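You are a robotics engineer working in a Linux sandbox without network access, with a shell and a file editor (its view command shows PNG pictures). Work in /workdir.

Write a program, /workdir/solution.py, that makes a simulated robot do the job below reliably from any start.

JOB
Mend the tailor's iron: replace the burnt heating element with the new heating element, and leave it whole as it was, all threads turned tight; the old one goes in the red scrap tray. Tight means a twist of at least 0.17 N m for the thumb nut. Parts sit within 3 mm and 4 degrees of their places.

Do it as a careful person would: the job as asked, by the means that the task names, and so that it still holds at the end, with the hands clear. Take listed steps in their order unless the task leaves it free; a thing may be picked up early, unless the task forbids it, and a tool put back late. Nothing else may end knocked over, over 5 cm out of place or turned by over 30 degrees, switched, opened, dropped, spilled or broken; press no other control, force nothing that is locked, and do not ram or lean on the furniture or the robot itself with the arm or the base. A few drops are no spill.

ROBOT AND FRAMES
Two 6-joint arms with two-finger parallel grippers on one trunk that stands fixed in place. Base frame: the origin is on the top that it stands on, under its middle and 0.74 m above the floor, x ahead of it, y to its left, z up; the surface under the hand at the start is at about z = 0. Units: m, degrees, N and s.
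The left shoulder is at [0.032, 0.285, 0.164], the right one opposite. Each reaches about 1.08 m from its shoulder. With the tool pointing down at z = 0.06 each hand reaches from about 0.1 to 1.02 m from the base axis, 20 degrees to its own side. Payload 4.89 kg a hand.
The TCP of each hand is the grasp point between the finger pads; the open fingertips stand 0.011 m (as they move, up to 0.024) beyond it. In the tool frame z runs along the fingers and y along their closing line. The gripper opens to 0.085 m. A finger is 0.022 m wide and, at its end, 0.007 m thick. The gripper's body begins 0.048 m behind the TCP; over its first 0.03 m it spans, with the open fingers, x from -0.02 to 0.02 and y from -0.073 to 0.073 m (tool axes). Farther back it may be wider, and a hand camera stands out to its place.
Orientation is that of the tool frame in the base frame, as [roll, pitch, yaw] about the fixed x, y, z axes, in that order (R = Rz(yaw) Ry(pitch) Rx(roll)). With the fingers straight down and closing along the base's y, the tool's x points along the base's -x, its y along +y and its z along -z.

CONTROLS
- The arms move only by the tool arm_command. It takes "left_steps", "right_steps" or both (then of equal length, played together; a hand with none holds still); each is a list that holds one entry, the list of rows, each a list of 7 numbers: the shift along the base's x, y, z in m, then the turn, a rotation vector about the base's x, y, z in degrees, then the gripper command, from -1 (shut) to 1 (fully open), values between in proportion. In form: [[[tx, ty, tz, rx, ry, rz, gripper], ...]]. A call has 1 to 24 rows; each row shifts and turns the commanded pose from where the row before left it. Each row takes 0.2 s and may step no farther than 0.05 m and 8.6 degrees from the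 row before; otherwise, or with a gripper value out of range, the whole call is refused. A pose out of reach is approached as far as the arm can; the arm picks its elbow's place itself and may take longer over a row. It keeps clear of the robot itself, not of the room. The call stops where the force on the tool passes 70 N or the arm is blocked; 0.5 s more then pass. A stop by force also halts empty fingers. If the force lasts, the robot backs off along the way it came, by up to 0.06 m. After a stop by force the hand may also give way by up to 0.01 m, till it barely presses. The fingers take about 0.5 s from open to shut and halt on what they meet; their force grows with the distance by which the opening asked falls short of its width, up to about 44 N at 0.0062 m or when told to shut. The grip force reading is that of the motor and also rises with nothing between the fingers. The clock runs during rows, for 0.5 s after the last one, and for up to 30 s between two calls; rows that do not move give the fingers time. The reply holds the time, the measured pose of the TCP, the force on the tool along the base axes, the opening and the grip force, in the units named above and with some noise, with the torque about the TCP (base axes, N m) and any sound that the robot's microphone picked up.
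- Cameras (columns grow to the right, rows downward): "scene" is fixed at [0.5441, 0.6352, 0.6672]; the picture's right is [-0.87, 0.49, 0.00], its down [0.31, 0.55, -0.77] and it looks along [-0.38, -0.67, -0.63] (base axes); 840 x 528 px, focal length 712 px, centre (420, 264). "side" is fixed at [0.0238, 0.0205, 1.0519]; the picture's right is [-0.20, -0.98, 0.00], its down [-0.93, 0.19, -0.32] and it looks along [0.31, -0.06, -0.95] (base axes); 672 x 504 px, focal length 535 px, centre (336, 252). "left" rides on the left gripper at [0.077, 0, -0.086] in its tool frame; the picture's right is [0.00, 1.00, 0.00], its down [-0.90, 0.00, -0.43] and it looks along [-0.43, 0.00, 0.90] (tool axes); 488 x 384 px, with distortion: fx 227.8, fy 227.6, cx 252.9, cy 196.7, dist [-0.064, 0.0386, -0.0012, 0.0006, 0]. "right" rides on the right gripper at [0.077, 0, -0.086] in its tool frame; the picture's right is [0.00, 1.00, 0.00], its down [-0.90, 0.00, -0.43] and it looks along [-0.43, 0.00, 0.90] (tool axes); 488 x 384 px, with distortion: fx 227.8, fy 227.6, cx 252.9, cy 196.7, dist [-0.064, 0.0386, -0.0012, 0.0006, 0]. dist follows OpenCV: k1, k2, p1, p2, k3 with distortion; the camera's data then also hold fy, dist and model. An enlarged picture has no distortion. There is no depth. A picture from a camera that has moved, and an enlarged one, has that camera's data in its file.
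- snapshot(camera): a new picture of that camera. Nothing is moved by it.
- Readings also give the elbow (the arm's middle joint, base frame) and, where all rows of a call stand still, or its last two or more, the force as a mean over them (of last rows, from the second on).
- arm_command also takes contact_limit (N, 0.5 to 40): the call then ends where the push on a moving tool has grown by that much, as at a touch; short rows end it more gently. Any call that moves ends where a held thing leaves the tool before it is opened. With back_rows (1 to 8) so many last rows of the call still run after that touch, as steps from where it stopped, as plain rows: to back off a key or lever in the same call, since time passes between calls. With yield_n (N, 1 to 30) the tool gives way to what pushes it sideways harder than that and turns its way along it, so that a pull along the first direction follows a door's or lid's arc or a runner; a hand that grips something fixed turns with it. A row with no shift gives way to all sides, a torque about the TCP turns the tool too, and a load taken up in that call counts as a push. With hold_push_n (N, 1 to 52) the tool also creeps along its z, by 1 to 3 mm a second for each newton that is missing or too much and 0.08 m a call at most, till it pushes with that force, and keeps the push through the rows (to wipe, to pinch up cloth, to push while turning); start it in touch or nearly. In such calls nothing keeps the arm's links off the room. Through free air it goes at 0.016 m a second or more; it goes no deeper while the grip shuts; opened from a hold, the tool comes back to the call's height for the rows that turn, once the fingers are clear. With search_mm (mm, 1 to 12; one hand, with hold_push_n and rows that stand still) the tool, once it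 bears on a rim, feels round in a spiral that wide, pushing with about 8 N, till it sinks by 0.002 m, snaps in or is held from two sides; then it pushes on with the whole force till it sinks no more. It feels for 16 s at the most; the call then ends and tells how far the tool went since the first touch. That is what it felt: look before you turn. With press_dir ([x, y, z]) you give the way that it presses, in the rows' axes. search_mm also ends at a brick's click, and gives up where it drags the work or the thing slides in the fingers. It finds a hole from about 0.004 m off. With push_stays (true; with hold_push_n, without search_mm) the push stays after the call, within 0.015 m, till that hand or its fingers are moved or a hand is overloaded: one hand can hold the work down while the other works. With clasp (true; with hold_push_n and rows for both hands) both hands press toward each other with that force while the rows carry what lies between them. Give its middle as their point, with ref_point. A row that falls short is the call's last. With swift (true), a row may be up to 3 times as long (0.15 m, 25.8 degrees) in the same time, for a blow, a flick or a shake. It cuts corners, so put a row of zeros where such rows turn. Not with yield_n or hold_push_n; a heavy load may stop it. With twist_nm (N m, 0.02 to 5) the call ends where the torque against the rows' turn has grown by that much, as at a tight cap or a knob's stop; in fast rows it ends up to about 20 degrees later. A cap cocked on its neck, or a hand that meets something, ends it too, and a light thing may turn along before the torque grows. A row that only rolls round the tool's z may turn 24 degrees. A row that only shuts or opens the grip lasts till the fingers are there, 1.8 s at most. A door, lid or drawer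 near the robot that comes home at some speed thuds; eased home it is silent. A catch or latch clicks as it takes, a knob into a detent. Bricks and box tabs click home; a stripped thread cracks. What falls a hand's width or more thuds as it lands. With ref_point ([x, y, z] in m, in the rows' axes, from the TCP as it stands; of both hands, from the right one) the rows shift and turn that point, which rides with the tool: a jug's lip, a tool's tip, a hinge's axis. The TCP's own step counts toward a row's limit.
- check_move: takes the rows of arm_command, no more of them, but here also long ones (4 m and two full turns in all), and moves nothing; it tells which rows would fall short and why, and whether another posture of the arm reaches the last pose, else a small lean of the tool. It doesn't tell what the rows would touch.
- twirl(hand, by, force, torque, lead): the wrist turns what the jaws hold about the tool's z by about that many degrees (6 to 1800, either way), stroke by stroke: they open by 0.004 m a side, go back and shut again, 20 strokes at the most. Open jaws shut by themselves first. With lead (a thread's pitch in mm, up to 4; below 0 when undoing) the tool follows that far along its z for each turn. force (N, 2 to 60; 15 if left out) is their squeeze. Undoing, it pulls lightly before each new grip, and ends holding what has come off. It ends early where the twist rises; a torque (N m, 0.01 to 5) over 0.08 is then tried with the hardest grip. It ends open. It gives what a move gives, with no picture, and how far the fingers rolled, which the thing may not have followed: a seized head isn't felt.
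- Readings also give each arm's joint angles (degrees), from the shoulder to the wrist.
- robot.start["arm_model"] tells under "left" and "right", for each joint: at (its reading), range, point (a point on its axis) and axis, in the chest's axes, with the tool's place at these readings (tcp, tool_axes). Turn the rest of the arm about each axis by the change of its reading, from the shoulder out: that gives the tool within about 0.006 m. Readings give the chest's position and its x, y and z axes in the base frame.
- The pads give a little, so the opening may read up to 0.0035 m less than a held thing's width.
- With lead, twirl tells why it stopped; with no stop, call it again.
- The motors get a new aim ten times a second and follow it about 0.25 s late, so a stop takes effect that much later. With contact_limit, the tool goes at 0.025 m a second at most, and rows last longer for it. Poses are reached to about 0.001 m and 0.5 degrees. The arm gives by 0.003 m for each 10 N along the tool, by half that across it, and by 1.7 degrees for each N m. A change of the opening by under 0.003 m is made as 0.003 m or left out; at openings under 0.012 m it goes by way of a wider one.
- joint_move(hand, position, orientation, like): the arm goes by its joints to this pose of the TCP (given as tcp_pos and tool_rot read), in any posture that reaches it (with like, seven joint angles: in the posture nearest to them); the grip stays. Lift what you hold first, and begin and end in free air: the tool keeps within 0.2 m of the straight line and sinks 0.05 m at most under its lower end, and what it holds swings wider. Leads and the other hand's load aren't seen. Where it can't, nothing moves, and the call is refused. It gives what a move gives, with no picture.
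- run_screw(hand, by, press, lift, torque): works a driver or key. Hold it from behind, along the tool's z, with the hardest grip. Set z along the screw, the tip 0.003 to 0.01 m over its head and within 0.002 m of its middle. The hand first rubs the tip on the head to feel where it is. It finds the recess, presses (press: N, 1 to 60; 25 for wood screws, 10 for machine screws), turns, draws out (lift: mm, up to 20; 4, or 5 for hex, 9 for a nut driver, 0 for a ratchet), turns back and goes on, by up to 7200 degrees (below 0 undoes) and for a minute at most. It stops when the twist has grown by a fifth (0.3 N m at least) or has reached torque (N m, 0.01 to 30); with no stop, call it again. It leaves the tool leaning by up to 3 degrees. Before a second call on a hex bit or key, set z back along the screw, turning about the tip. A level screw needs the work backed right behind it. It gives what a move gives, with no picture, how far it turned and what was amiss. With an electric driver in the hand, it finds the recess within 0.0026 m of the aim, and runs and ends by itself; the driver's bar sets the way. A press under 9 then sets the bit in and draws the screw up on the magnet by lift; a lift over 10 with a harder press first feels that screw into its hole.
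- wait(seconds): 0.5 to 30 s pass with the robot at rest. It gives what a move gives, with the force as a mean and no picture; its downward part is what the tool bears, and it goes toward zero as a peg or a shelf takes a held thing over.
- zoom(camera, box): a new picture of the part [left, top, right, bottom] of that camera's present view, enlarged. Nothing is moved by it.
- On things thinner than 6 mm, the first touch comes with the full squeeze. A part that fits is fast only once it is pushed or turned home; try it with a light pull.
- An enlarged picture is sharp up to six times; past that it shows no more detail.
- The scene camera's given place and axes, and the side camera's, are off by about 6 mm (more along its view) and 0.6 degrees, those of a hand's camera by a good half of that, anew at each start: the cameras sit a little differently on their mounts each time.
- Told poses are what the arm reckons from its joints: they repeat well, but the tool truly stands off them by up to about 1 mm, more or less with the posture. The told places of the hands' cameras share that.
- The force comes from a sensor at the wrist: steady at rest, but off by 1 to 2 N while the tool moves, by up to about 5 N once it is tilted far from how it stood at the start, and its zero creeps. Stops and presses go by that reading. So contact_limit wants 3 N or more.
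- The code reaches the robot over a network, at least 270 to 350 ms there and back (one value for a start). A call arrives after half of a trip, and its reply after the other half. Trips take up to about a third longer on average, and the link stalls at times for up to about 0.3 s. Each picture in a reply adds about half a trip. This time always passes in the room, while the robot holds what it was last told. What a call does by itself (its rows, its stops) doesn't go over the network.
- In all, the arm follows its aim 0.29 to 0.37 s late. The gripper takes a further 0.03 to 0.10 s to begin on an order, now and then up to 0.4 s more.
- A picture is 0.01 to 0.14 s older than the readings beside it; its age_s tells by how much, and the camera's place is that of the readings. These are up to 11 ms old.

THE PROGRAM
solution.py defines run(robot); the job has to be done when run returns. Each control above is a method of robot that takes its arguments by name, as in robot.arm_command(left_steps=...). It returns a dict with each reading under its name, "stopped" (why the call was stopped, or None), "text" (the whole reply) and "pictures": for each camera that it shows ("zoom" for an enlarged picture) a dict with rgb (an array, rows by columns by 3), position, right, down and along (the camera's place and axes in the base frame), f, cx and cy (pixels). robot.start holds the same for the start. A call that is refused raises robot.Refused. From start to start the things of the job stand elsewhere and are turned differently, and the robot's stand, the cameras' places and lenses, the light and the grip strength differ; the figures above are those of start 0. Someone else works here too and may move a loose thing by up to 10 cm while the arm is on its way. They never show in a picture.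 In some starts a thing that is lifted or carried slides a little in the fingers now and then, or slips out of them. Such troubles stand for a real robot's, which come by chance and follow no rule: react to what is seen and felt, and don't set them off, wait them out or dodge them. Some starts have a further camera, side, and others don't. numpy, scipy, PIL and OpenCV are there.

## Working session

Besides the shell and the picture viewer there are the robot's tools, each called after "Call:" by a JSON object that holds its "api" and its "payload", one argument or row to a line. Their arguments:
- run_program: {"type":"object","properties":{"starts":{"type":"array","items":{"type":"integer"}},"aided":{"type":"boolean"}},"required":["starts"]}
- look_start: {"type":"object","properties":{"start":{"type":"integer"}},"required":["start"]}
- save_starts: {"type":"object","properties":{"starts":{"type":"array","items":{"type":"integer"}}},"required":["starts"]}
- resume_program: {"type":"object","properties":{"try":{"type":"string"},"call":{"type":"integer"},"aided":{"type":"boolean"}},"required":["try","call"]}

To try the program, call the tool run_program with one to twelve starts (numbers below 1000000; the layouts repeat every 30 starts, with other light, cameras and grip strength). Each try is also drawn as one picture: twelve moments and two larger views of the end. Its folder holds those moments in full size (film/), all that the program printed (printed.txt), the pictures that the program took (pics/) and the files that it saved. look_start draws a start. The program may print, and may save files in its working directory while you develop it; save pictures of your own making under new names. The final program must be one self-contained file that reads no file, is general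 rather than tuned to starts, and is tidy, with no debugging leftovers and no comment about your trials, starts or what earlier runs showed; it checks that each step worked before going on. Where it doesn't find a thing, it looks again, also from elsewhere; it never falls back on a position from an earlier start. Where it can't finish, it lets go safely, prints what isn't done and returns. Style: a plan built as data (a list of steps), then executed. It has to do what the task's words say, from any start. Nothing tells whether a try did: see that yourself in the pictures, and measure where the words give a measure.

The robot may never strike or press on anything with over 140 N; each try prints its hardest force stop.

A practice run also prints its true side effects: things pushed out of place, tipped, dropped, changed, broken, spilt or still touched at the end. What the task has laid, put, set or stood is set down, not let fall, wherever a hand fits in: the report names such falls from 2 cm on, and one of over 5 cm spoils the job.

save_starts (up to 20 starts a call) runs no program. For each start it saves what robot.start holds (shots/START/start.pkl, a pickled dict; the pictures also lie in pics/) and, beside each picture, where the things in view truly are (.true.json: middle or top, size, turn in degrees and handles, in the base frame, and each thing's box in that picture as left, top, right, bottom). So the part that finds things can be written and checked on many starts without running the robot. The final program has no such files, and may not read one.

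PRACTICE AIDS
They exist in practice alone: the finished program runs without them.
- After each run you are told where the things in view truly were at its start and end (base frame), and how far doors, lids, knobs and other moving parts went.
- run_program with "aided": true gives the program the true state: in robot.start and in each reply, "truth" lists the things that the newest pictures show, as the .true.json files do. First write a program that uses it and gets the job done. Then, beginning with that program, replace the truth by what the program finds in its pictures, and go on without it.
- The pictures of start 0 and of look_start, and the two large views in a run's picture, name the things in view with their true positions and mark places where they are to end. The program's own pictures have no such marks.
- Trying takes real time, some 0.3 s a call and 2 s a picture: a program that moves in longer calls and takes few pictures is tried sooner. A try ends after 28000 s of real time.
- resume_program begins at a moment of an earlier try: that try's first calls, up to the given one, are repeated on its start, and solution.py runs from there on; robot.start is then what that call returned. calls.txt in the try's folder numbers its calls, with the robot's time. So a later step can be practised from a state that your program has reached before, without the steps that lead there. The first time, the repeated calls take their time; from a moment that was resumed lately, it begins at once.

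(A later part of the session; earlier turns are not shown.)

```bash
cd /workdir; cat src/d_*.py src/e_*.py src/f_*.py
```

```text
# The parts' frames: x toward the iron's tip, z up from the underside, the origin midway between
# the two holes. Sizes are in millimetres, outlines as (x, half width).
STUD_X = 94.05
PLATE = [(-104.1, 45.0), (-80, 47.1), (-55, 48.5), (-27, 49.05), (-15, 48.85), (0, 47.95),
         (15, 46.3), (30, 43.65), (45, 40.25), (60, 35.8), (75, 30.3), (90, 23.8), (103.3, 17.2),
         (115, 7.6), (124, 1.6), (134.6, 1.6)]
SOLE = [(-111.4, 53.5), (-85, 55.8), (-55, 57.05), (-25, 57.6), (0, 56.6), (15, 55), (30, 52.6),
        (45, 49.2), (60, 45), (75, 39.8), (90, 33.3), (105, 26), (120, 17.6), (148.2, 0.3)]


def holes(z, radius, sign=0):
    return np.vstack([ring(x, z, radius, 20, sign) for x in (-STUD_X, STUD_X)])


def nut_edges(eye):
    """A dark knurled drum on a thinner brass foot."""
    knurl, foot = drum(4.3, 17.6, 11.55, 48, -1, eye), drum(0, 4, 7.7, 32, 0, eye)
    if eye[2] > 4.3 * MM:
        share = (4.3 * MM - foot[:, 2:3]) / (eye[2] - foot[:, 2:3])
        sight = foot[:, :3] + share * (eye - foot[:, :3])
        foot = foot[np.linalg.norm(sight[:, :2], axis=1) > 12 * MM]
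    upward = unit(eye - 9 * MM * Z)[2]
    bore = ring(0, 18, 3.3, 14, -1) if upward > 0 else ring(0, 0, 3.3, 14, 1)
    return np.vstack([knurl, foot, bore] if abs(upward) > 0.3 else [knurl, foot])


def stud_edges(eye):
    """The end of a stud; z counts from the hood's deck."""
    return np.vstack([ring(0, 12, 2, 20), flanks((0, 0, 2), (0, 0, 10), 3, eye, 0.7)])


def element_edges(eye):
    plate = np.vstack([mirrored(PLATE, 4, 2.5), holes(4, 3.75)])
    block = rectangle(-17.7, 17.7, 10.7, 22)
    discs = [ring(x, 24, 3.5, 14) for x in (-9, 9)]
    return np.vstack([clear_of(plate, eye, (-18, -11, 5), (18, 11, 24)), block, *discs])


def hood_edges(eye):
    deck = mirrored(PLATE, 36, 2.5)
    bevel = widened(deck[deck[:, 0] < 0.1], 3, -2)
    shell = np.vstack([deck, bevel, holes(36, 3.9)])
    pins = [flanks((-127, y, 18), (-119, y, 18), 2, eye, 1) for y in (-9.5, 9.5)]
    below = clear_of(np.vstack(pins), eye, (-117, -47, 0), (100, 47, 36))
    return np.vstack([clear_of(np.vstack([shell, below]), eye, (-60, -14, 37), (60, 14, 99)),
                      flanks((-42, 0, 85), (42, 0, 85), 13.7, eye)])


def closed_iron_edges(eye):
    """The hood with both nuts on it."""
    edges = hood_edges(eye)
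    for x in (-STUD_X, STUD_X):
        edges = clear_of(edges, eye, (x - 12, -12, 35), (x + 12, 12, 54))
    nuts = [moved(nut_edges, (x, 0, 36), eye) for x in (-STUD_X, STUD_X)]
    return np.vstack([edges, clear_of(np.vstack(nuts), eye, (-60, -14, 37), (60, 14, 99))])


def sole_edges(eye):
    """The soleplate with its studs; z counts from its top."""
    studs = [flanks((x, 0, 38), (x, 0, 46), 3, eye, 1) for x in (-STUD_X, STUD_X)]
    return np.vstack([mirrored(SOLE, 0, 5), holes(48, 2), *studs])


def is_reddish(colour):
    return colour[..., 0] > 1.3 * colour[..., 1]


def is_red(colour):
    red, green, blue = np.moveaxis(colour, -1, 0)
    return is_reddish(colour) & (red - green > 2.5 * (green - blue))


def is_pale(colour):
    return colour.min(axis=-1) > 0.85


def is_brown(colour):
    return (colour[..., 2] < 0.95) & (colour[..., 0] > 1.1 * colour[..., 2])


def is_brass(colour):
    return colour[..., :2].min(axis=-1) > 1.8 * colour[..., 2]


def is_dark(colour):
    return (colour.max(axis=-1) < 0.75) & ~is_brass(colour)


def spots(xs, ys, z):
    return np.array([(x, y, z) for x in xs for y in ys]) * MM


def handle_colours(_eye):
    return [(is_reddish, spots((-35, -12, 12, 35), (-9, -3, 3, 9), 96))]


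def plate_colours(tint, _eye):
    return [(tint, spots((-90, -80), (-30, -15, 15, 30), 4)), (tint, spots((-60, -45, 45, 60), [0], 4))]


def nut_colours(eye):
    knurl = clear_of(np.vstack([ring(0, 11, 9, 8), ring(0, 16, 5.5, 8)]), eye, (-8, -8, 0), (8, 8, 4))
    foot = clear_of(ring(0, 1.5, 5.5, 16), eye, (-11.5, -11.5, 4.3), (11.5, 11.5, 17.6))
    return [(is_dark, knurl[:, :3]), (is_brass, foot[:, :3])]


@dataclass(frozen=True)
class Part:
    name: str
    edges: Callable          # its edge model
    colours: Callable        # lists, for an eye, colour tests and the spots that pass them
    radius: float
    spread: tuple            # how far a guess may be off: three shifts, three turns
    least_score: float       # the share of its edges that a picture has to show
    least_colour: float      # the share of its spots that have to show their colour
    lyings: tuple            # groups of the poses, about the origin, in which it is looked for


def lyings(heights, tilts=(ORIGIN,), step=3, middle=0.0):
    """Poses with the part's middle at the heights, tilted by the turns, at yaws a step apart."""
    return [level(height * Z, yaw) @ pose(turn=tilt) @ pose(-middle * Z)
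            for height, tilt, yaw in product(heights, tilts, range(0, 360, step))]


SOLE_TOP, BOARD_TOP, TRAY_FLOOR = 0.026, 0.012, 0.004
DECK, STUD_TOP = 0.036, 0.048                  # above the soleplate's top
NUT_MIDDLE = 9 * MM

LEVEL = (5 * MM, 5 * MM, 2 * MM, 0.3, 0.3, 3)
LOOSE = (5 * MM, 5 * MM, 6 * MM, 6, 4, 3)
UPRIGHT = (5 * MM, 5 * MM, 0, 0, 0, 0)
FLAT_LYINGS = (lyings((0.006, 0.028, 0.05, 0.074)),
               lyings((0.025, 0.055), (14 * Y, -14 * Y, 25 * X, -25 * X)))
NUT_LYINGS = tuple(
    lyings((np.array([0, 6, 12, 24, 30, 62, 68]) + middle) * MM, [tilt * Y], step, NUT_MIDDLE)
    for tilt, middle, step in ((0, 9, 360), (180, 9, 360), (90, 11, 15), (40, 13, 30), (140, 14, 30)))

CLOSED_IRON = Part("iron", closed_iron_edges, handle_colours, 0.15, LEVEL, 0.42, 0.35,
                   (lyings([SOLE_TOP]),))
HOOD = Part("hood", hood_edges, handle_colours, 0.15, LOOSE, 0.5, 0.35, FLAT_LYINGS)
NEW = Part("new element", element_edges, partial(plate_colours, is_pale), 0.14, LOOSE, 0.5, 0.5,
           FLAT_LYINGS)
BURNT = replace(NEW, name="burnt element", colours=partial(plate_colours, is_brown))
NUT = Part("thumb nut", nut_edges, nut_colours, 0.02, (5 * MM, 5 * MM, 5 * MM, 12, 12, 0), 0.45, 0.7,
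           NUT_LYINGS)


# ------------------------------------------------------------------ finding parts in pictures

def square_grid(centre, cell, half):
    steps = np.arange(-half, half + 1) * cell
    return np.stack([*np.meshgrid(centre[0] + steps, centre[1] + steps),
                     np.zeros((len(steps),) * 2)], axis=-1)


class Chart:
    """A picture laid out on level layers around a point, for trying a part's poses all over it."""

    def __init__(self, view, part, near, radius):
        self.view, self.part = view, part
        self.cell = 1.25 * MM if part.radius < 0.05 else 2.5 * MM
        self.layer = 4 * self.cell
        self.free, self.rim = int(radius / self.cell) + 1, int(part.radius / self.cell) + 20
        self.grid = square_grid(near, self.cell, self.free + self.rim)
        self.eye = view.camera[:3, 3] - near * (X + Y)
        self.smooth = cv2.GaussianBlur(view.smooth, (0, 0), 0.4 * self.cell * view.focal / self.eye[2])
        self.layers = {}

    def layer_maps(self, layer):
        """How well, in per cent, each cell suits each colour, and an edge of each heading and sign."""
        points = self.grid + layer * self.layer * Z
        pixels = self.view.project(points)
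        slopes, shows = slopes_of(sample(self.smooth, pixels)), self.view.shows(pixels)
        maps = {}
        for sector in range(8):
            _, merit, rising = edginess(slopes, heading(22.5 * sector).astype(np.float32), 0.05)
            for sign in (1, -1):
                maps[sector, sign] = cv2.dilate(merit * (shows & (rising == -sign)), np.ones((3, 3)))
            maps[sector, 0] = np.maximum(maps[sector, 1], maps[sector, -1])
        clutter = np.mean([maps[sector, 0] for sector in range(8)], axis=0)
        maps = {key: (100 * found - 70 * clutter).astype(np.int8) for key, found in maps.items()}
        maps |= {(sector + 8, -sign): found for (sector, sign), found in maps.items()}
        return maps | {tint: (100 * self.view.tinted(tint, points)).astype(np.int8)
                       for tint, _ in self.part.colours(self.eye)}

    def mean_over(self, points, keys):
        """For each shift of the points, the mean of what their maps hold under them."""
        layers = np.rint(points[:, 2:] / self.layer)
        rays = self.eye - points
        flat = points + rays * (layers * self.layer - points[:, 2:]) / rays[:, 2:]
        cells = np.clip(self.rim + np.rint(flat[:, :2] / self.cell).astype(int), 0, 2 * self.rim)
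        size = 2 * self.free + 1
        total = np.zeros((size, size), np.int16)
        for layer, key, (column, row) in zip(layers[:, 0], keys, cells):
            if layer not in self.layers:
                self.layers[layer] = self.layer_maps(layer)
            total += self.layers[layer][key][row:row + size, column:column + size]
        return total / np.float32(100 * len(points))

    def suits(self, lying):
        """For each shift of a pose, how well the picture suits its edges and how well its colours."""
        eye = carry(inverse(lying), self.eye)
        edges = self.part.edges(eye)
        edges = edges[::len(edges) // 100 + 1]
        points, ahead = carry(lying, edges[:, :3]), edges[:, 3:6] @ lying[:3, :3].T
        rays = self.eye - points
        ahead -= rays * ahead[:, 2:] / rays[:, 2:]
        sectors = np.rint((np.degrees(np.arctan2(ahead[:, 1], ahead[:, 0])) - 90) / 22.5) % 16
        tints, marks = zip(*((tint, spot) for tint, some in self.part.colours(eye) for spot in some))
        return (self.mean_over(points, zip(sectors, edges[:, 6])),
                self.mean_over(carry(lying, marks), tints))


def candidates(views, part, near, radius, count):
    """For each group of the part's lyings, the poses around a point that best suit the pictures.

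    The colours have to suit only one of the pictures, since glare may hide them in the other.
    """
    charts = [Chart(view, part, near, radius) for view in views]
    shifts = square_grid(near, charts[0].cell, charts[0].free)
    for group in part.lyings:
        best, which = np.zeros((2, *shifts.shape[:2]), np.float32)
        for index, lying in enumerate(group):
            edges, colours = zip(*(chart.suits(lying) for chart in charts))
            score = sum(edges) * np.minimum(np.max(colours, axis=0), 1.4 * part.least_colour) ** 2
            which[score > best] = index
            best = np.maximum(best, score)
        for _ in range(count):
            row, column = np.unravel_index(best.argmax(), best.shape)
            if best[row, column] > 0:
                yield shifted(group[int(which[row, column])], shifts[row, column])
            cv2.circle(best, (int(column), int(row)), 4, 0, -1)


def best_of(fits):
    return max(fits, key=lambda result: result[1])


def refine(views, part, guess, spread, drops=(0,)):
    """The best fit of the part from the guess and from places beside and below it, with its score."""
    starts = [shifted(guess, -drop * Z) @ pose(3 * MM * way)
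              for drop in drops for way in (ORIGIN, X, -X, Y, -Y)]
    return best_of(fit_pose(views, part.edges, start, spread, 5 * MM) for start in starts)


def is_shown(view, part, place, score):
    """Whether a fit is good and rests on enough of the part."""
    edges = part.edges(carry(inverse(place), view.camera[:3, 3]))
    seen = view.shows(view.project(carry(place, edges[:, :3]))).mean()
    return score >= part.least_score and seen >= 0.3


def has_colour(view, part, place):
    passed = shown = 0
    for tint, marks in part.colours(carry(inverse(place), view.camera[:3, 3])):
        if len(marks):
            passed += view.tinted(tint, carry(place, marks)[None]).sum()
            shown += view.shows(view.project(carry(place, marks))).sum()
    return passed >= part.least_colour * max(shown, 1)


def locate(views, part, near, radius, guesses=()):
    """The places within a radius of a point at which the part seems to lie, the likeliest first."""
    fits = [fit_pose(views, part.edges, guess, part.spread, 8 * MM)
            for guess in [*guesses, *candidates(views, part, near, radius, 6)]]
    places = []
    for place, score in sorted(fits, key=lambda result: 0.5 * flat_gap(result[0], pose(near)) - result[1]):
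        if (any(is_shown(view, part, place, score) and has_colour(view, part, place) for view in views)
                and all(flat_gap(place, other) > 0.025 for other in places)):
            places.append(refine(views, part, place, part.spread)[0])
    return places


def locate_tray(view, near):
    """The pose of the red tray, its x along its length, or None. A part may lie across it."""
    cell = 1.5 * MM
    grid = square_grid(near, cell, 260)
    red = view.tinted(is_red, grid + 0.027 * Z).astype(np.uint8)
    red = cv2.morphologyEx(red, cv2.MORPH_OPEN, np.ones((3, 3)))
    patches = cv2.findContours(red, cv2.RETR_EXTERNAL, cv2.CHAIN_APPROX_SIMPLE)[0]
    patches = sorted(patches, key=cv2.contourArea, reverse=True)[:4]
    for pair in combinations_with_replacement(patches, 2):
        centre, sides, angle = cv2.minAreaRect(np.vstack(pair))
        if np.allclose(np.sort(sides) * cell, (0.15, 0.29), atol=0.018):
            return level(grid[0, 0] + (*(np.array(centre) * cell), 0), angle + 90 * (sides[1] > sides[0]))
    return None


# ------------------------------------------------------------------ the hands

class Trouble(Exception):
    """A step went wrong; it may be taken again."""


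class Hand:
    """One arm with its gripper and its camera. aim is the commanded pose, tool the measured one."""

    SAFE_HEIGHT = 0.34

    def __init__(self, robot, side):
        self.robot, self.side = robot, side
        self.outward = 1 if side == "left" else -1
        self.base = np.array(robot.start["arm_model"][side]["point"][0]) * (X + Y)
        self.read(robot.start)
        self.aim, self.opening, self.grip = self.tool, OPEN, None
        self.lens = robot.start["pictures"][side]
        self.mount = inverse(self.tool) @ camera_pose(self.lens)
        self.lens_fix, self.table_colour = np.eye(4), None

    def read(self, reply):
        self.tool = pose(reply[f"{self.side}_tcp_pos"])
        self.tool[:3, :3] = Rotation.from_euler("xyz", reply[f"{self.side}_tool_rot"], True).as_matrix()
        self.force = np.array(reply[f"{self.side}_force"])
        self.width = reply[f"{self.side}_gripper_width"]

    def holds(self):
        return self.opening == 0 and self.width > 8 * MM

    def wrist_yaw(self, tool):
        """The tool's yaw, counted so that the wrist gets there without passing its stop."""
        offset = (tool[:3, 3] - self.base)[:2]
        slant = np.arcsin(min(0.133 / np.linalg.norm(offset), 1))
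        middle = 180 + np.degrees(np.arctan2(offset[1], offset[0]) + self.outward * slant)
        return middle + wrap(yaw_of(tool) - middle)

    def line(self, start, end, stride=0.03, turn=7.5):
        """Poses on the straight way from start to end, at most a stride and a turn apart."""
        swing = self.wrist_yaw(end) - self.wrist_yaw(start)
        tilt = turn_between(start, level(ORIGIN, -swing) @ end)
        shift = end[:3, 3] - start[:3, 3]
        count = int(np.ceil(max(np.linalg.norm(shift) / stride,
                                np.hypot(swing, np.linalg.norm(tilt)) / turn, 1)))
        return [level(start[:3, 3] + share * shift, share * swing) @ pose(turn=share * tilt)
                @ shifted(start, -start[:3, 3]) for share in np.arange(1, count + 1) / count]

    def route(self, stops, **pace):
        return [step for start, end in zip([self.aim, *stops], stops)
                for step in self.line(start, end, **pace)]

    def steps(self, poses, openings):
        rows = [[*(end[:3, 3] - start[:3, 3]), *turn_between(start, end), 2 * opening / OPEN - 1]
                for start, end, opening in zip([self.aim, *poses], poses, openings)]
        return {f"{self.side}_steps": [np.round(rows, 6).tolist()]}

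    def follow(self, poses, openings=None, **limits):
        """Goes through the poses, one a row. Returns why it was stopped, or None."""
        openings = openings or [self.opening] * len(poses)
        for first in range(0, len(poses), 24):
            rows = slice(first, first + 24)
            reply = self.robot.arm_command(**self.steps(poses[rows], openings[rows]), **limits)
            self.read(reply)
            way, stopped = [self.aim, *poses[rows]], reply["stopped"] or ""
            self.aim, self.opening = self.tool, openings[rows][-1]
            if "left the tool" in stopped or (self.grip and self.opening == 0 and not self.holds()):
                raise Trouble("the part is no longer between the fingers")
            if stopped:
                if "on the row's line" in stopped:
                    self.aim = nearest_on(way, self.tool)
                return stopped
            if any("out of reach" in key for key in reply):
                raise Trouble(f"the {self.side} hand fell short of its place")
            self.aim = way[-1]
        return None

    def settle(self):
        """Brings the record of the aim toward the measured pose, so that it does not drift."""
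        self.aim = blend(self.aim, self.tool, 0.4 if gap(self.aim, self.tool)[0] < 3 * MM else 1)

    def go(self, *stops, opening=None):
        """Moves through free air, by way of the stops."""
        self.opening = self.opening if opening is None else opening
        stopped = self.follow(self.route(stops))
        if stopped:
            raise Trouble(f"the {self.side} hand met something: {stopped}")
        self.settle()

    def way_to(self, target):
        """The stops that lead to a pose over the top of what stands on the table."""
        height = max(self.aim[2, 3], target[2, 3])
        if flat_gap(self.aim, target) > 0.12:
            height = max(height, self.SAFE_HEIGHT)
        return [at_height(self.aim, height), at_height(target, height), target]

    def travel(self, target, opening=OPEN):
        self.go(*self.way_to(target), opening=opening)

    def hover(self, position, yaw, lean=0.0):
        """Takes the camera toward a place, as near as the trunk, the wall and the arm's reach allow."""
        position = np.array([np.clip(position[0], 0.16, 0.58), *position[1:]])
        offset = (position - self.base) * (X + Y)
        position += unit(offset) * max(0.26 - np.linalg.norm(offset), 0)
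        with suppress(Trouble):
            self.travel(tool_down(position, yaw, lean))

    def feel(self, stops, force, stride=5 * MM):
        """Moves by way of the stops till it touches something. Returns whether it did."""
        return bool(self.follow(self.route(stops, stride=stride), contact_limit=force))

    def search(self):
        """Feels round in a spiral till the held part, which bears on a rim, sinks."""
        self.follow([self.aim] * 3, hold_push_n=6, search_mm=4)
        self.aim = self.tool

    def set_opening(self, opening):
        self.follow([self.aim] * 2, [opening] * 2)

    def reaches(self, stops):
        way = self.route(stops, stride=0.12, turn=45)
        way = way[::-(len(way) // 24 + 1)][::-1]
        return "fall short" not in self.robot.check_move(
            **self.steps(way, [self.opening] * len(way)))["text"]

    def look(self, point=None, radius=0.0):
        """A picture of all that the camera sees, or of a ball around a point."""
        size = np.array(self.lens["rgb"].shape[1::-1])
        middle, half = size / 2, size / 2
        if point is not None:
            seen = carry(inverse(self.tool @ self.mount), point)
            half = half * np.clip(self.lens["f"] * radius / seen[2] / half[1], 1 / 6, 1)
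            middle = [self.lens["cx"], self.lens["cy"]] + self.lens["f"] * seen[:2] / seen[2]
            middle = np.clip(middle, half, size - half)
        box = [round(float(edge)) for edge in (*(middle - half), *(middle + half))]
        reply = self.robot.zoom(camera=self.side, box=box)
        return View(reply["pictures"]["zoom"], self.lens_fix, self.width, self.table_colour)

    def overlook(self, point):
        """A wide picture of the table around a point."""
        closeness = np.clip((0.45 - np.linalg.norm((point - self.base)[:2])) / 0.2, 0, 1)
        self.hover((point[0] + 0.12 * closeness, point[1], 0.37), 180, 15 * closeness)
        return self.look()

    def withdraw(self):
        self.travel(tool_down(self.base + (0.35, 0, 0.42), 180))
```

```bash
cd /workdir; cat src/g_*.py src/h_*.py
```

```text
# ------------------------------------------------------------------ the bench and basic skills

CARRY_HEIGHT = SOLE_TOP + STUD_TOP + 15 * MM   # of a carried part's underside
OVER_HANDLE = 0.14                             # the same for a nut that passes the handle
HOVER = 0.152                                  # a TCP height that clears the iron's handle
STANDOFF = 0.1                                 # how far the hand stands back before and after a grip
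FINGERTIPS = 23 * MM                           # beyond the TCP
LANE = 0.07                                    # how far across the iron's axis parts are carried
LEAFLET_FOOT, LEAFLET_END = 0.115, -0.22       # beyond these, across and along, a leaflet may stand


@dataclass(eq=False)
class Thing:
    part: Part
    side: str                        # the hand that fits it
    seat: np.ndarray                 # where it belongs, in the iron's frame
    place: np.ndarray = None         # where it was last seen or held
    home: np.ndarray = None          # where it is set aside
    tried: list = field(default_factory=list)   # the tool's poses at earlier grips on it


@dataclass(frozen=True)
class Grip:
    thing: Thing
    tool: np.ndarray                 # the tool's pose in the part's frame
    width: float
    slack: float                     # how much wider the fingers open to come and go


class Bench:
    """The two hands and what is known of where things are."""

    def __init__(self, robot):
        self.hands = {side: Hand(robot, side) for side in ("left", "right")}
        self.things = {"heel nut": Thing(NUT, "left", level((-STUD_X * MM, 0, DECK), 180)),
                       "tip nut": Thing(NUT, "right", level((STUD_X * MM, 0, DECK), 0)),
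                       "hood": Thing(HOOD, "left", pose()),
                       "burnt element": Thing(BURNT, "left", pose()),
                       "new element": Thing(NEW, "right", pose())}
        self.working = self.iron = self.tray = None
        self.attempt = 0

    def use(self, side):
        """The hand of that side, with the other one out of its way."""
        if self.working != side:
            self.hands["left" if side == "right" else "right"].withdraw()
            self.working = side
        return self.hands[side]

    def hand_near(self, point):
        return self.use("left" if point[1] >= (0 if self.iron is None else self.iron[1, 3]) else "right")

    def spot(self, along, across, height, yaw=0):
        """A level pose at a place given in the iron's frame, at a height over the table."""
        return at_height(self.iron @ level((along, across, 0), yaw), height)

    def local(self, place):
        """How far along and across the iron a pose lies."""
        return carry(inverse(self.iron), place[:3, 3])[:2]

    def seat(self, thing):
        return self.iron @ thing.seat

    def other_nut(self, nut):
        return next(other for other in self.things.values() if other.part is NUT and other is not nut)

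    def overlooks(self, near):
        """Yields a hand, its wide picture and the point under it: at a place, then all around it."""
        near = near[:3, 3] * (X + Y) + 0.04 * min(self.attempt, 1) * heading(140 * self.attempt)
        for x, y in sorted(product((0, 1, -1), (0, 1, -1, 2, -2)), key=lambda step: np.hypot(*step)):
            point = near + 0.17 * np.array([x, y, 0])
            if 0.05 < point[0] < 0.7:
                hand = self.hand_near(point)
                yield hand, hand.overlook(point), point


def grip_on(thing, tip_height, width, slack, yaw=0.0, lean=0.0):
    """A grip with the fingertips at a height over the part's underside."""
    tips = tip_height + 11 * MM * np.sin(np.radians(abs(lean)))
    return Grip(thing, backed(tool_down(tips * Z, yaw, lean), FINGERTIPS), width, slack)


def inspect(hand, part, guess, spread=None, drops=(0,)):
    """The exact pose of a part from where the hand is, or None if it is not near the guess."""
    view = hand.look(carry(guess, 0.012 * Z), part.radius * 0.8 + 8 * MM)
    place, score = refine([view], part, guess, spread or part.spread, drops)
    return place if is_shown(view, part, place, score) else None


def way_down(hand, tool):
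    """The stops that lead to above a grip, and those that lead down into it."""
    back = backed(tool, STANDOFF)
    return hand.way_to(at_height(back, max(back[2, 3], HOVER))), [back, tool]


def reach_down(hand, grip, place):
    """Comes down till the open fingers are on both sides of the part."""
    over, down = way_down(hand, place @ grip.tool)
    hand.go(*over, opening=grip.width + grip.slack)
    if hand.feel(down, 5):
        raise Trouble(f"the fingers met something beside the {grip.thing.part.name}")


def take(hand, grip, place):
    reach_down(hand, grip, place)
    hand.set_opening(0)
    if not -6 * MM < hand.width - grip.width < 4 * MM:
        raise Trouble(f"the fingers did not shut on the {grip.thing.part.name}")
    hand.grip = grip


def held_place(hand):
    return hand.tool @ inverse(hand.grip.tool)


def bring(hand, places, force=10, stride=0.018):
    """Carries the held part by way of the given poses, feeling for anything in its way."""
    if hand.feel([place @ hand.grip.tool for place in places], force, stride):
        raise Trouble(f"the {hand.grip.thing.part.name} met something on its way")
    hand.settle()


def lift(hand, height):
    bring(hand, [at_height(hand.aim @ inverse(hand.grip.tool), height)], 14, 4 * MM)


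def way_over(bench, start, goal, height):
    """The poses by which a part goes to above a goal: along the lane, and turning only at the end."""
    stops = [start, goal]
    if flat_gap(start, goal) > 0.15:
        stops[1:1] = [bench.spot(along, min(across, LANE), 0) for along, across in map(bench.local, stops)]
    return [at_height(place, height) for place in
            [*(shifted(start, (stop - start)[:3, 3]) for stop in stops), goal]]


def measure_grip(hand, spread=(3 * MM, 3 * MM, 4 * MM, 4, 4, 3)):
    """Sets the grip right by where the camera sees the held part, which may have slid down."""
    part = hand.grip.thing.part
    place = inspect(hand, part, held_place(hand), spread, (0, 6 * MM, 12 * MM))
    if place is None:
        raise Trouble(f"the {part.name} is not seen in the hand")
    hand.grip = replace(hand.grip, tool=inverse(place) @ hand.tool)


def let_go(hand):
    grip = hand.grip
    grip.thing.place, hand.grip = held_place(hand), None
    hand.set_opening(grip.width + grip.slack)
    hand.go(shifted(hand.aim, STANDOFF * Z))


def set_down(hand, place):
    """Lowers the held part, which hovers over a place, till it bears on something, and lets go."""
    tool = place @ hand.grip.tool
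    if not (hand.feel([shifted(tool, 14 * MM * Z)], 4, 4 * MM)
            or hand.feel([shifted(tool, -12 * MM * Z)], 3, 1.5 * MM)):
        raise Trouble(f"nothing is felt under the {hand.grip.thing.part.name}")
    let_go(hand)


def take_home(bench, hand):
    """Sets the held part down at its home, turned as it is."""
    place, thing = held_place(hand), hand.grip.thing
    goal = shifted(place, (thing.home - place)[:3, 3])
    way = way_over(bench, place, goal, OVER_HANDLE if thing.part is NUT else CARRY_HEIGHT + 0.01)
    lift(hand, way[0][2, 3])
    bring(hand, way)
    set_down(hand, goal)


def recover(bench, hand):
    """Puts down what the fingers still hold, at its home or else where it is, and lifts the hand."""
    with suppress(Trouble):
        hand.set_opening(hand.opening)
        if hand.grip and hand.holds():
            take_home(bench, hand)
    if hand.grip:
        hand.grip.thing.place, hand.grip = held_place(hand), None
    with suppress(Trouble):
        if hand.holds():
            hand.feel([at_height(hand.aim, 0.01)], 4, 2 * MM)
    if hand.holds():
        hand.set_opening(min(hand.width + 10 * MM, OPEN))
    hand.go(at_height(hand.aim, max(hand.aim[2, 3], 0.22)))


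# ------------------------------------------------------------------ room for the hand near a nut
# Blocks are rows of (x from, x to, |y| from, |y| to, top) in millimetres.

def blocks_under(outline, margin, top):
    xs, halves = np.array(outline).T
    return [(x, x + 8, -99, np.interp(x + 4, xs, halves) + margin, top) for x in np.arange(xs[0], xs[-1], 8)]


IRON_BLOCKS = np.array([
    (-999, 999, -999, 999, 0), (-999, 999, 420, 999, 999),                   # table and wall
    (-133, 163, -99, 75, 12), (-130, -112, -99, 40, 23), (-90, -27, 57, 72, 23),
    (60, 87, 44, 62, 23), (148, 163, -99, 20, 23),                           # board and cradle
    (-128, -104, -99, 20, 52), (-60, 60, -99, 15, 125),                      # socket and handle
    *blocks_under(SOLE, 0, 34), *blocks_under(PLATE, 4, 62)])
STUD_BLOCKS = np.array([(x - 3, x + 3, -99, 3, 74) for x in (-STUD_X, STUD_X)])
TRAY_BLOCKS = np.array([(-145, 145, -99, 75, 4), (-145, 145, 69, 75, 28),
                        (-145, -139, -99, 75, 28), (139, 145, -99, 75, 28)])
NUT_BLOCKS = np.array([(-12, 12, -99, 12, 20)])


@cache
def hand_points(half):
    """Points of the fingers, links, body, wrist and camera in the tool's frame, at half an opening."""
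    boxes = [((-11, 11), (half, half + 7.5), (-12, 23)), ((-14, 14), (half, half + 28), (-48, -12)),
             ((-20, 20), (0, half + 45), (-75, -48)), ((-55, 55), (0, 55), (-280, -110)),
             ((60, 100), (0, 22), (-105, -65))]
    points = np.array([point for box in boxes for point in product(*(np.linspace(*ends, 4) for ends in box))])
    return np.vstack([points, points * (1, -1, 1)]) * MM


def room(points, frame, blocks):
    """How many millimetres the points keep from the blocks of a frame; heights count double."""
    x, y, z = carry(inverse(frame), points).T[..., None] / MM
    x0, x1, y0, y1, top = blocks.T
    return np.max([x0 - x, x - x1, y0 - abs(y), abs(y) - y1, 2 * (z - top)], axis=0).min()


def clearance(bench, grip, place):
    """The room that the open hand has at a grip on a nut. The leaflet may stand right behind the nut."""
    points = carry(place @ grip.tool, hand_points(round((grip.width + grip.slack) / 2 / MM)))
    board = bench.spot(0, 0, 0)
    along, across, height = carry(inverse(board), points).T
    leaflet = max(bench.local(place)[1] + 0.018, LEAFLET_FOOT) + 0.51 * height + (along < LEAFLET_END)
    return min(np.min(leaflet - across) / MM, room(points, board, IRON_BLOCKS),
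               room(points, board, STUD_BLOCKS), room(points, bench.tray, TRAY_BLOCKS),
               room(points, pose(bench.other_nut(grip.thing).place[:3, 3]), NUT_BLOCKS))


# ------------------------------------------------------------------ the thumb nuts

SWING = 90                  # degrees a stroke; the handle leaves no room for more
RISE = 1 * MM * SWING / 360
NUT_WIDTH, NUT_HEIGHT, NUT_SLACK = 0.024, 0.018, 8 * MM
NUT_CARRY = 0.095
THREAD_TOP = SOLE_TOP + DECK + 6 * MM
SNUG, FIRM = 0.21, 0.32     # N m


def nut_grip(nut):
    return grip_on(nut, 3.5 * MM, NUT_WIDTH, NUT_SLACK)


def middle_of(place):
    return carry(place, NUT_MIDDLE * Z)


def may_lie_at(bench, place):
    """Whether a nut at this pose is neither inside the iron nor up in the air."""
    free = room([middle_of(place)], bench.spot(0, 0, 0), IRON_BLOCKS)
    return 5 < free and (free < 40 or place[2, 3] < 0.05)


def identify_nut(bench, views, guess):
    """The pose of a nut that lies near the guess in whatever way, from two pictures, or None."""
    on_studs = [bench.spot(x * MM, 0, height)
                for x, height in product((-STUD_X, STUD_X), (SOLE_TOP + DECK, THREAD_TOP))]
    fits = [fit_pose(views, NUT.edges, start, NUT.spread, 6 * MM)
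            for start in [guess, *on_studs, *candidates(views, NUT, guess[:3, 3], 0.03, 2)]]
    fits = [(place, score) for place, score in fits
            if may_lie_at(bench, place) and any(has_colour(view, NUT, place) for view in views)]
    if not fits:
        return None
    place, spread = best_of(fits)[0], NUT.spread
    if tilt_of(place) < 15:
        place, spread = pose(middle_of(place) - NUT_MIDDLE * Z), (*spread[:3], 0, 0, 0)
    place, score = refine(views, NUT, place, spread)
    as_expected = tilt_of(place) < 1 and flat_gap(place, guess) < 4 * MM
    return place if score > (0.42 if as_expected else 0.55) else None


def examine(bench, guess):
    """Looks closely from two sides for a nut near the guess. Returns its pose, or None."""
    hand, (along, across) = bench.hand_near(guess[:3, 3]), bench.local(guess)
    outward = yaw_of(bench.iron) + np.degrees(np.arctan2(across, along - np.clip(along, -0.06, 0.06)))
    height = 0.31 if across > LEAFLET_FOOT and along > LEAFLET_END else HOVER
    views = []
    for yaw in (outward - 70, outward + 70):
        hand.hover((*guess[:2, 3], height), yaw)
        views.append(hand.look(guess[:3, 3], 0.04))
    return identify_nut(bench, views, guess)


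def nut_guesses(bench, nut):
    if nut.place[2, 3] < SOLE_TOP + STUD_TOP:
        yield nut.place
    for hand, _, point in bench.overlooks(nut.place):
        places = locate([hand.look(point, 0.15)], NUT, point, 0.12)
        yield from [place for place in places if flat_gap(place, bench.other_nut(nut).place) > 0.018][:3]


def find_nut(bench, nut):
    for guess in nut_guesses(bench, nut):
        place = examine(bench, guess)
        if place is not None and gap(place, guess)[0] > 0.015:
            place = examine(bench, place)
        if place is not None and flat_gap(place, bench.other_nut(nut).place) > 0.012:
            nut.place = place
            return
    raise Trouble("the thumb nut is nowhere to be seen")


def is_at(nut, place, radius):
    """Whether the nut stands upright within a radius of a place, or on the stud above it."""
    return (tilt_of(nut.place) < 20 and flat_gap(nut.place, place) < radius
            and -4 * MM < (nut.place - place)[2, 3] < 9 * MM)


def nut_way(bench, start, goal):
    alongs = [bench.local(place)[0] for place in (start, goal)]
    height = OVER_HANDLE if min(alongs) < 0.085 and max(alongs) > -0.085 else NUT_CARRY
    return way_over(bench, start, goal, height + NUT_MIDDLE * (1 - start[2, 2]))


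def move_held_nut(bench, hand, goal):
    way = nut_way(bench, hand.aim @ inverse(hand.grip.tool), goal)
    lift(hand, way[0][2, 3])
    bring(hand, way)


def nut_goal(bench, grip, side, lean):
    """Where a nut is put: at its home, or as nearly upright as the left hand can turn it."""
    nut = grip.thing
    spot, leans = nut.home, [lean]
    if side == "left" and tilt_of(nut.place) > 20:
        spot, leans = bench.things["hood"].home, range(0, 61, 10)
    lying = min((tool_down(ORIGIN, yaw_of(spot), lean) @ inverse(grip.tool) for lean in leans),
                key=lambda lying: tilt_of(lying) // 5)
    return shifted(lying, spot[:3, 3] + 0.01 * Z - middle_of(lying))


def nut_moves(bench, nut, side):
    """Yields ways to take a loose nut and put it down again, as (cost, grip, goal)."""
    middle, axis = middle_of(nut.place), nut.place[:3, 2]
    bearing = np.degrees(np.arctan2(axis[1], axis[0]))
    for yaw, lean, depth, aside in product(range(0, 360, 15), (0, 20, -25), (5.5, 1, -4.5), (0, 6, -6)):
        tool = backed(tool_down(middle, bearing + yaw, lean) @ pose((aside * MM, 0, depth * MM)), FINGERTIPS)
        endwise = min(abs(tool[:3, 1] @ axis), 1)
        crosswise = np.sqrt(1 - endwise ** 2)
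        if endwise * crosswise < 0.3:
            grip = Grip(nut, inverse(nut.place) @ tool, NUT_WIDTH * crosswise + NUT_HEIGHT * endwise, NUT_SLACK)
            goal = nut_goal(bench, grip, side, lean)
            cramped = 5 - min(clearance(bench, grip, nut.place), 5)
            repeats = sum(np.all(np.less(gap(tool, other), (7 * MM, 20))) for other in nut.tried)
            yield (2 * cramped + 8 * repeats + 20 * endwise * crosswise + tilt_of(goal) / 8
                   + abs(lean) / 25 + abs(aside) / 5 - depth / 4), grip, goal


def take_loose_nut(bench, nut):
    """Takes the nut by the best grip that a hand can reach. Returns the hand and the goal."""
    for side in sorted(bench.hands, key=lambda side: tilt_of(nut.place) < 20 and side != nut.side):
        hand = bench.use(side)
        for _, grip, goal in sorted(nut_moves(bench, nut, side), key=lambda move: move[0])[:60]:
            over, down = way_down(hand, nut.place @ grip.tool)
            onward = [place @ grip.tool for place in (*nut_way(bench, nut.place, goal), goal)]
            if hand.reaches(over + down + onward):
                nut.tried.append(down[-1])
                take(hand, grip, nut.place)
                return hand, goal
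    raise Trouble("the thumb nut lies out of reach")


def rolled(tool, angle):
    """The tool turned about its axis, anticlockwise as seen from above."""
    return tool @ pose(turn=-angle * Z)


def roll(tool, angle, rows):
    return [rolled(tool, angle * row / rows) for row in range(1, rows + 1)]


def regrip(hand, tool, press=0.0):
    """Opens, rolls back to the given pose, grips the nut again and presses it down a little."""
    back = roll(hand.aim, wrap(yaw_of(tool) - yaw_of(hand.aim)), 5)
    hand.follow([hand.aim, *back, tool, tool, shifted(tool, -press * Z)], [NUT_WIDTH + NUT_SLACK] * 7 + [0, 0])


def pull(hand, distance, before=()):
    """The downward force on the hand, after the given poses and a rise by a distance."""
    start = before[-1] if before else hand.aim
    hand.follow([*before] + [shifted(start, distance * Z)] * 3)
    return -hand.force[2]


def take_on_stud(bench, nut, height):
    """Grips the nut on its stud as if its foot stood at a height. Returns the hand and its pose."""
    hand, place = bench.use(nut.side), level((*nut.place[:2, 3], height), yaw_of(bench.seat(nut)))
    take(hand, nut_grip(nut), place)
    return hand, place @ hand.grip.tool


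def unscrew(bench, nut):
    """Undoes the nut stroke by stroke till a light pull lifts it. Returns the hand that holds it."""
    hand, tool = take_on_stud(bench, nut, max(nut.place[2, 3], SOLE_TOP + DECK))
    hand.set_opening(NUT_WIDTH + NUT_SLACK)
    at_rest = pull(hand, 0)
    for stroke in range(45):
        regrip(hand, rolled(shifted(tool, stroke * RISE * Z), -SWING / 2))
        held_back = pull(hand, 1.5 * MM + RISE, roll(hand.aim, SWING, 4)) - at_rest
        if held_back < 1.5 and pull(hand, 2 * MM) - at_rest < 3.5:
            return hand
    raise Trouble("the thumb nut does not come off")


def turn_in(hand, tool, twist):
    """Makes a stroke of tightening. Returns whether the nut withstood the twist."""
    regrip(hand, rolled(tool, SWING / 2), 0.7 * MM)
    return bool(hand.follow(roll(hand.aim, -SWING, 15), twist_nm=twist))


def screw_tight(bench, nut):
    """Turns the nut down till it is snug, then firm, and proves that it withstands a twist."""
    hand, tool = take_on_stud(bench, nut, SOLE_TOP + DECK)
    for _ in range(45):
        if turn_in(hand, tool, SNUG):
            turn_in(hand, tool, FIRM)
            if turn_in(hand, tool, SNUG):
                let_go(hand)
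                return
    raise Trouble("the thumb nut does not get tight")


def park_nut(bench, nut):
    """Moves a nut that has just been seen, from its stud or from anywhere, till it stands at home."""
    for _ in range(6):
        if is_at(nut, nut.home, 6 * MM):
            return
        if is_at(nut, bench.seat(nut), 4 * MM):
            hand, goal = unscrew(bench, nut), nut.home
        else:
            hand, goal = take_loose_nut(bench, nut)
        move_held_nut(bench, hand, goal)
        set_down(hand, goal)
        find_nut(bench, nut)
    raise Trouble("the thumb nut does not come to stand upright")


def find_stud(hand, seat):
    """The seat of a nut, set right by a close look at its stud."""
    view = hand.look(carry(seat, 0.01 * Z), 0.012)
    place, score = best_of(fit_pose([view], stud_edges, seat @ pose((x * MM, y * MM, 0)), UPRIGHT, 1.2 * MM)
                           for x, y in product(range(-3, 4), repeat=2))
    return place if score > 0.4 else seat


def put_on_stud(bench, nut):
    """Takes the nut from its home and sets it over the plain end of its stud."""
    hand, seat = bench.use(nut.side), bench.seat(nut)
    take(hand, nut_grip(nut), level((*nut.place[:2, 3], nut.home[2, 3]), yaw_of(nut.home)))
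    move_held_nut(bench, hand, seat)
    for _ in range(3):
        measure_grip(hand, (2 * MM, 1 * MM, 1.5 * MM, 0, 0, 0))
        bring(hand, [at_height(seat, NUT_CARRY)])
        goal = find_stud(hand, seat)
        bring(hand, [at_height(goal, NUT_CARRY - 5 * MM)], 4, 3 * MM)
        hand.feel([goal @ hand.grip.tool], 3, 1.2 * MM)
        if held_place(hand)[2, 3] > THREAD_TOP + 1.5 * MM:
            hand.search()
        if abs(held_place(hand)[2, 3] - THREAD_TOP) < 3 * MM:
            let_go(hand)
            return
        lift(hand, NUT_CARRY)
    raise Trouble("the thumb nut does not go over its stud")
```

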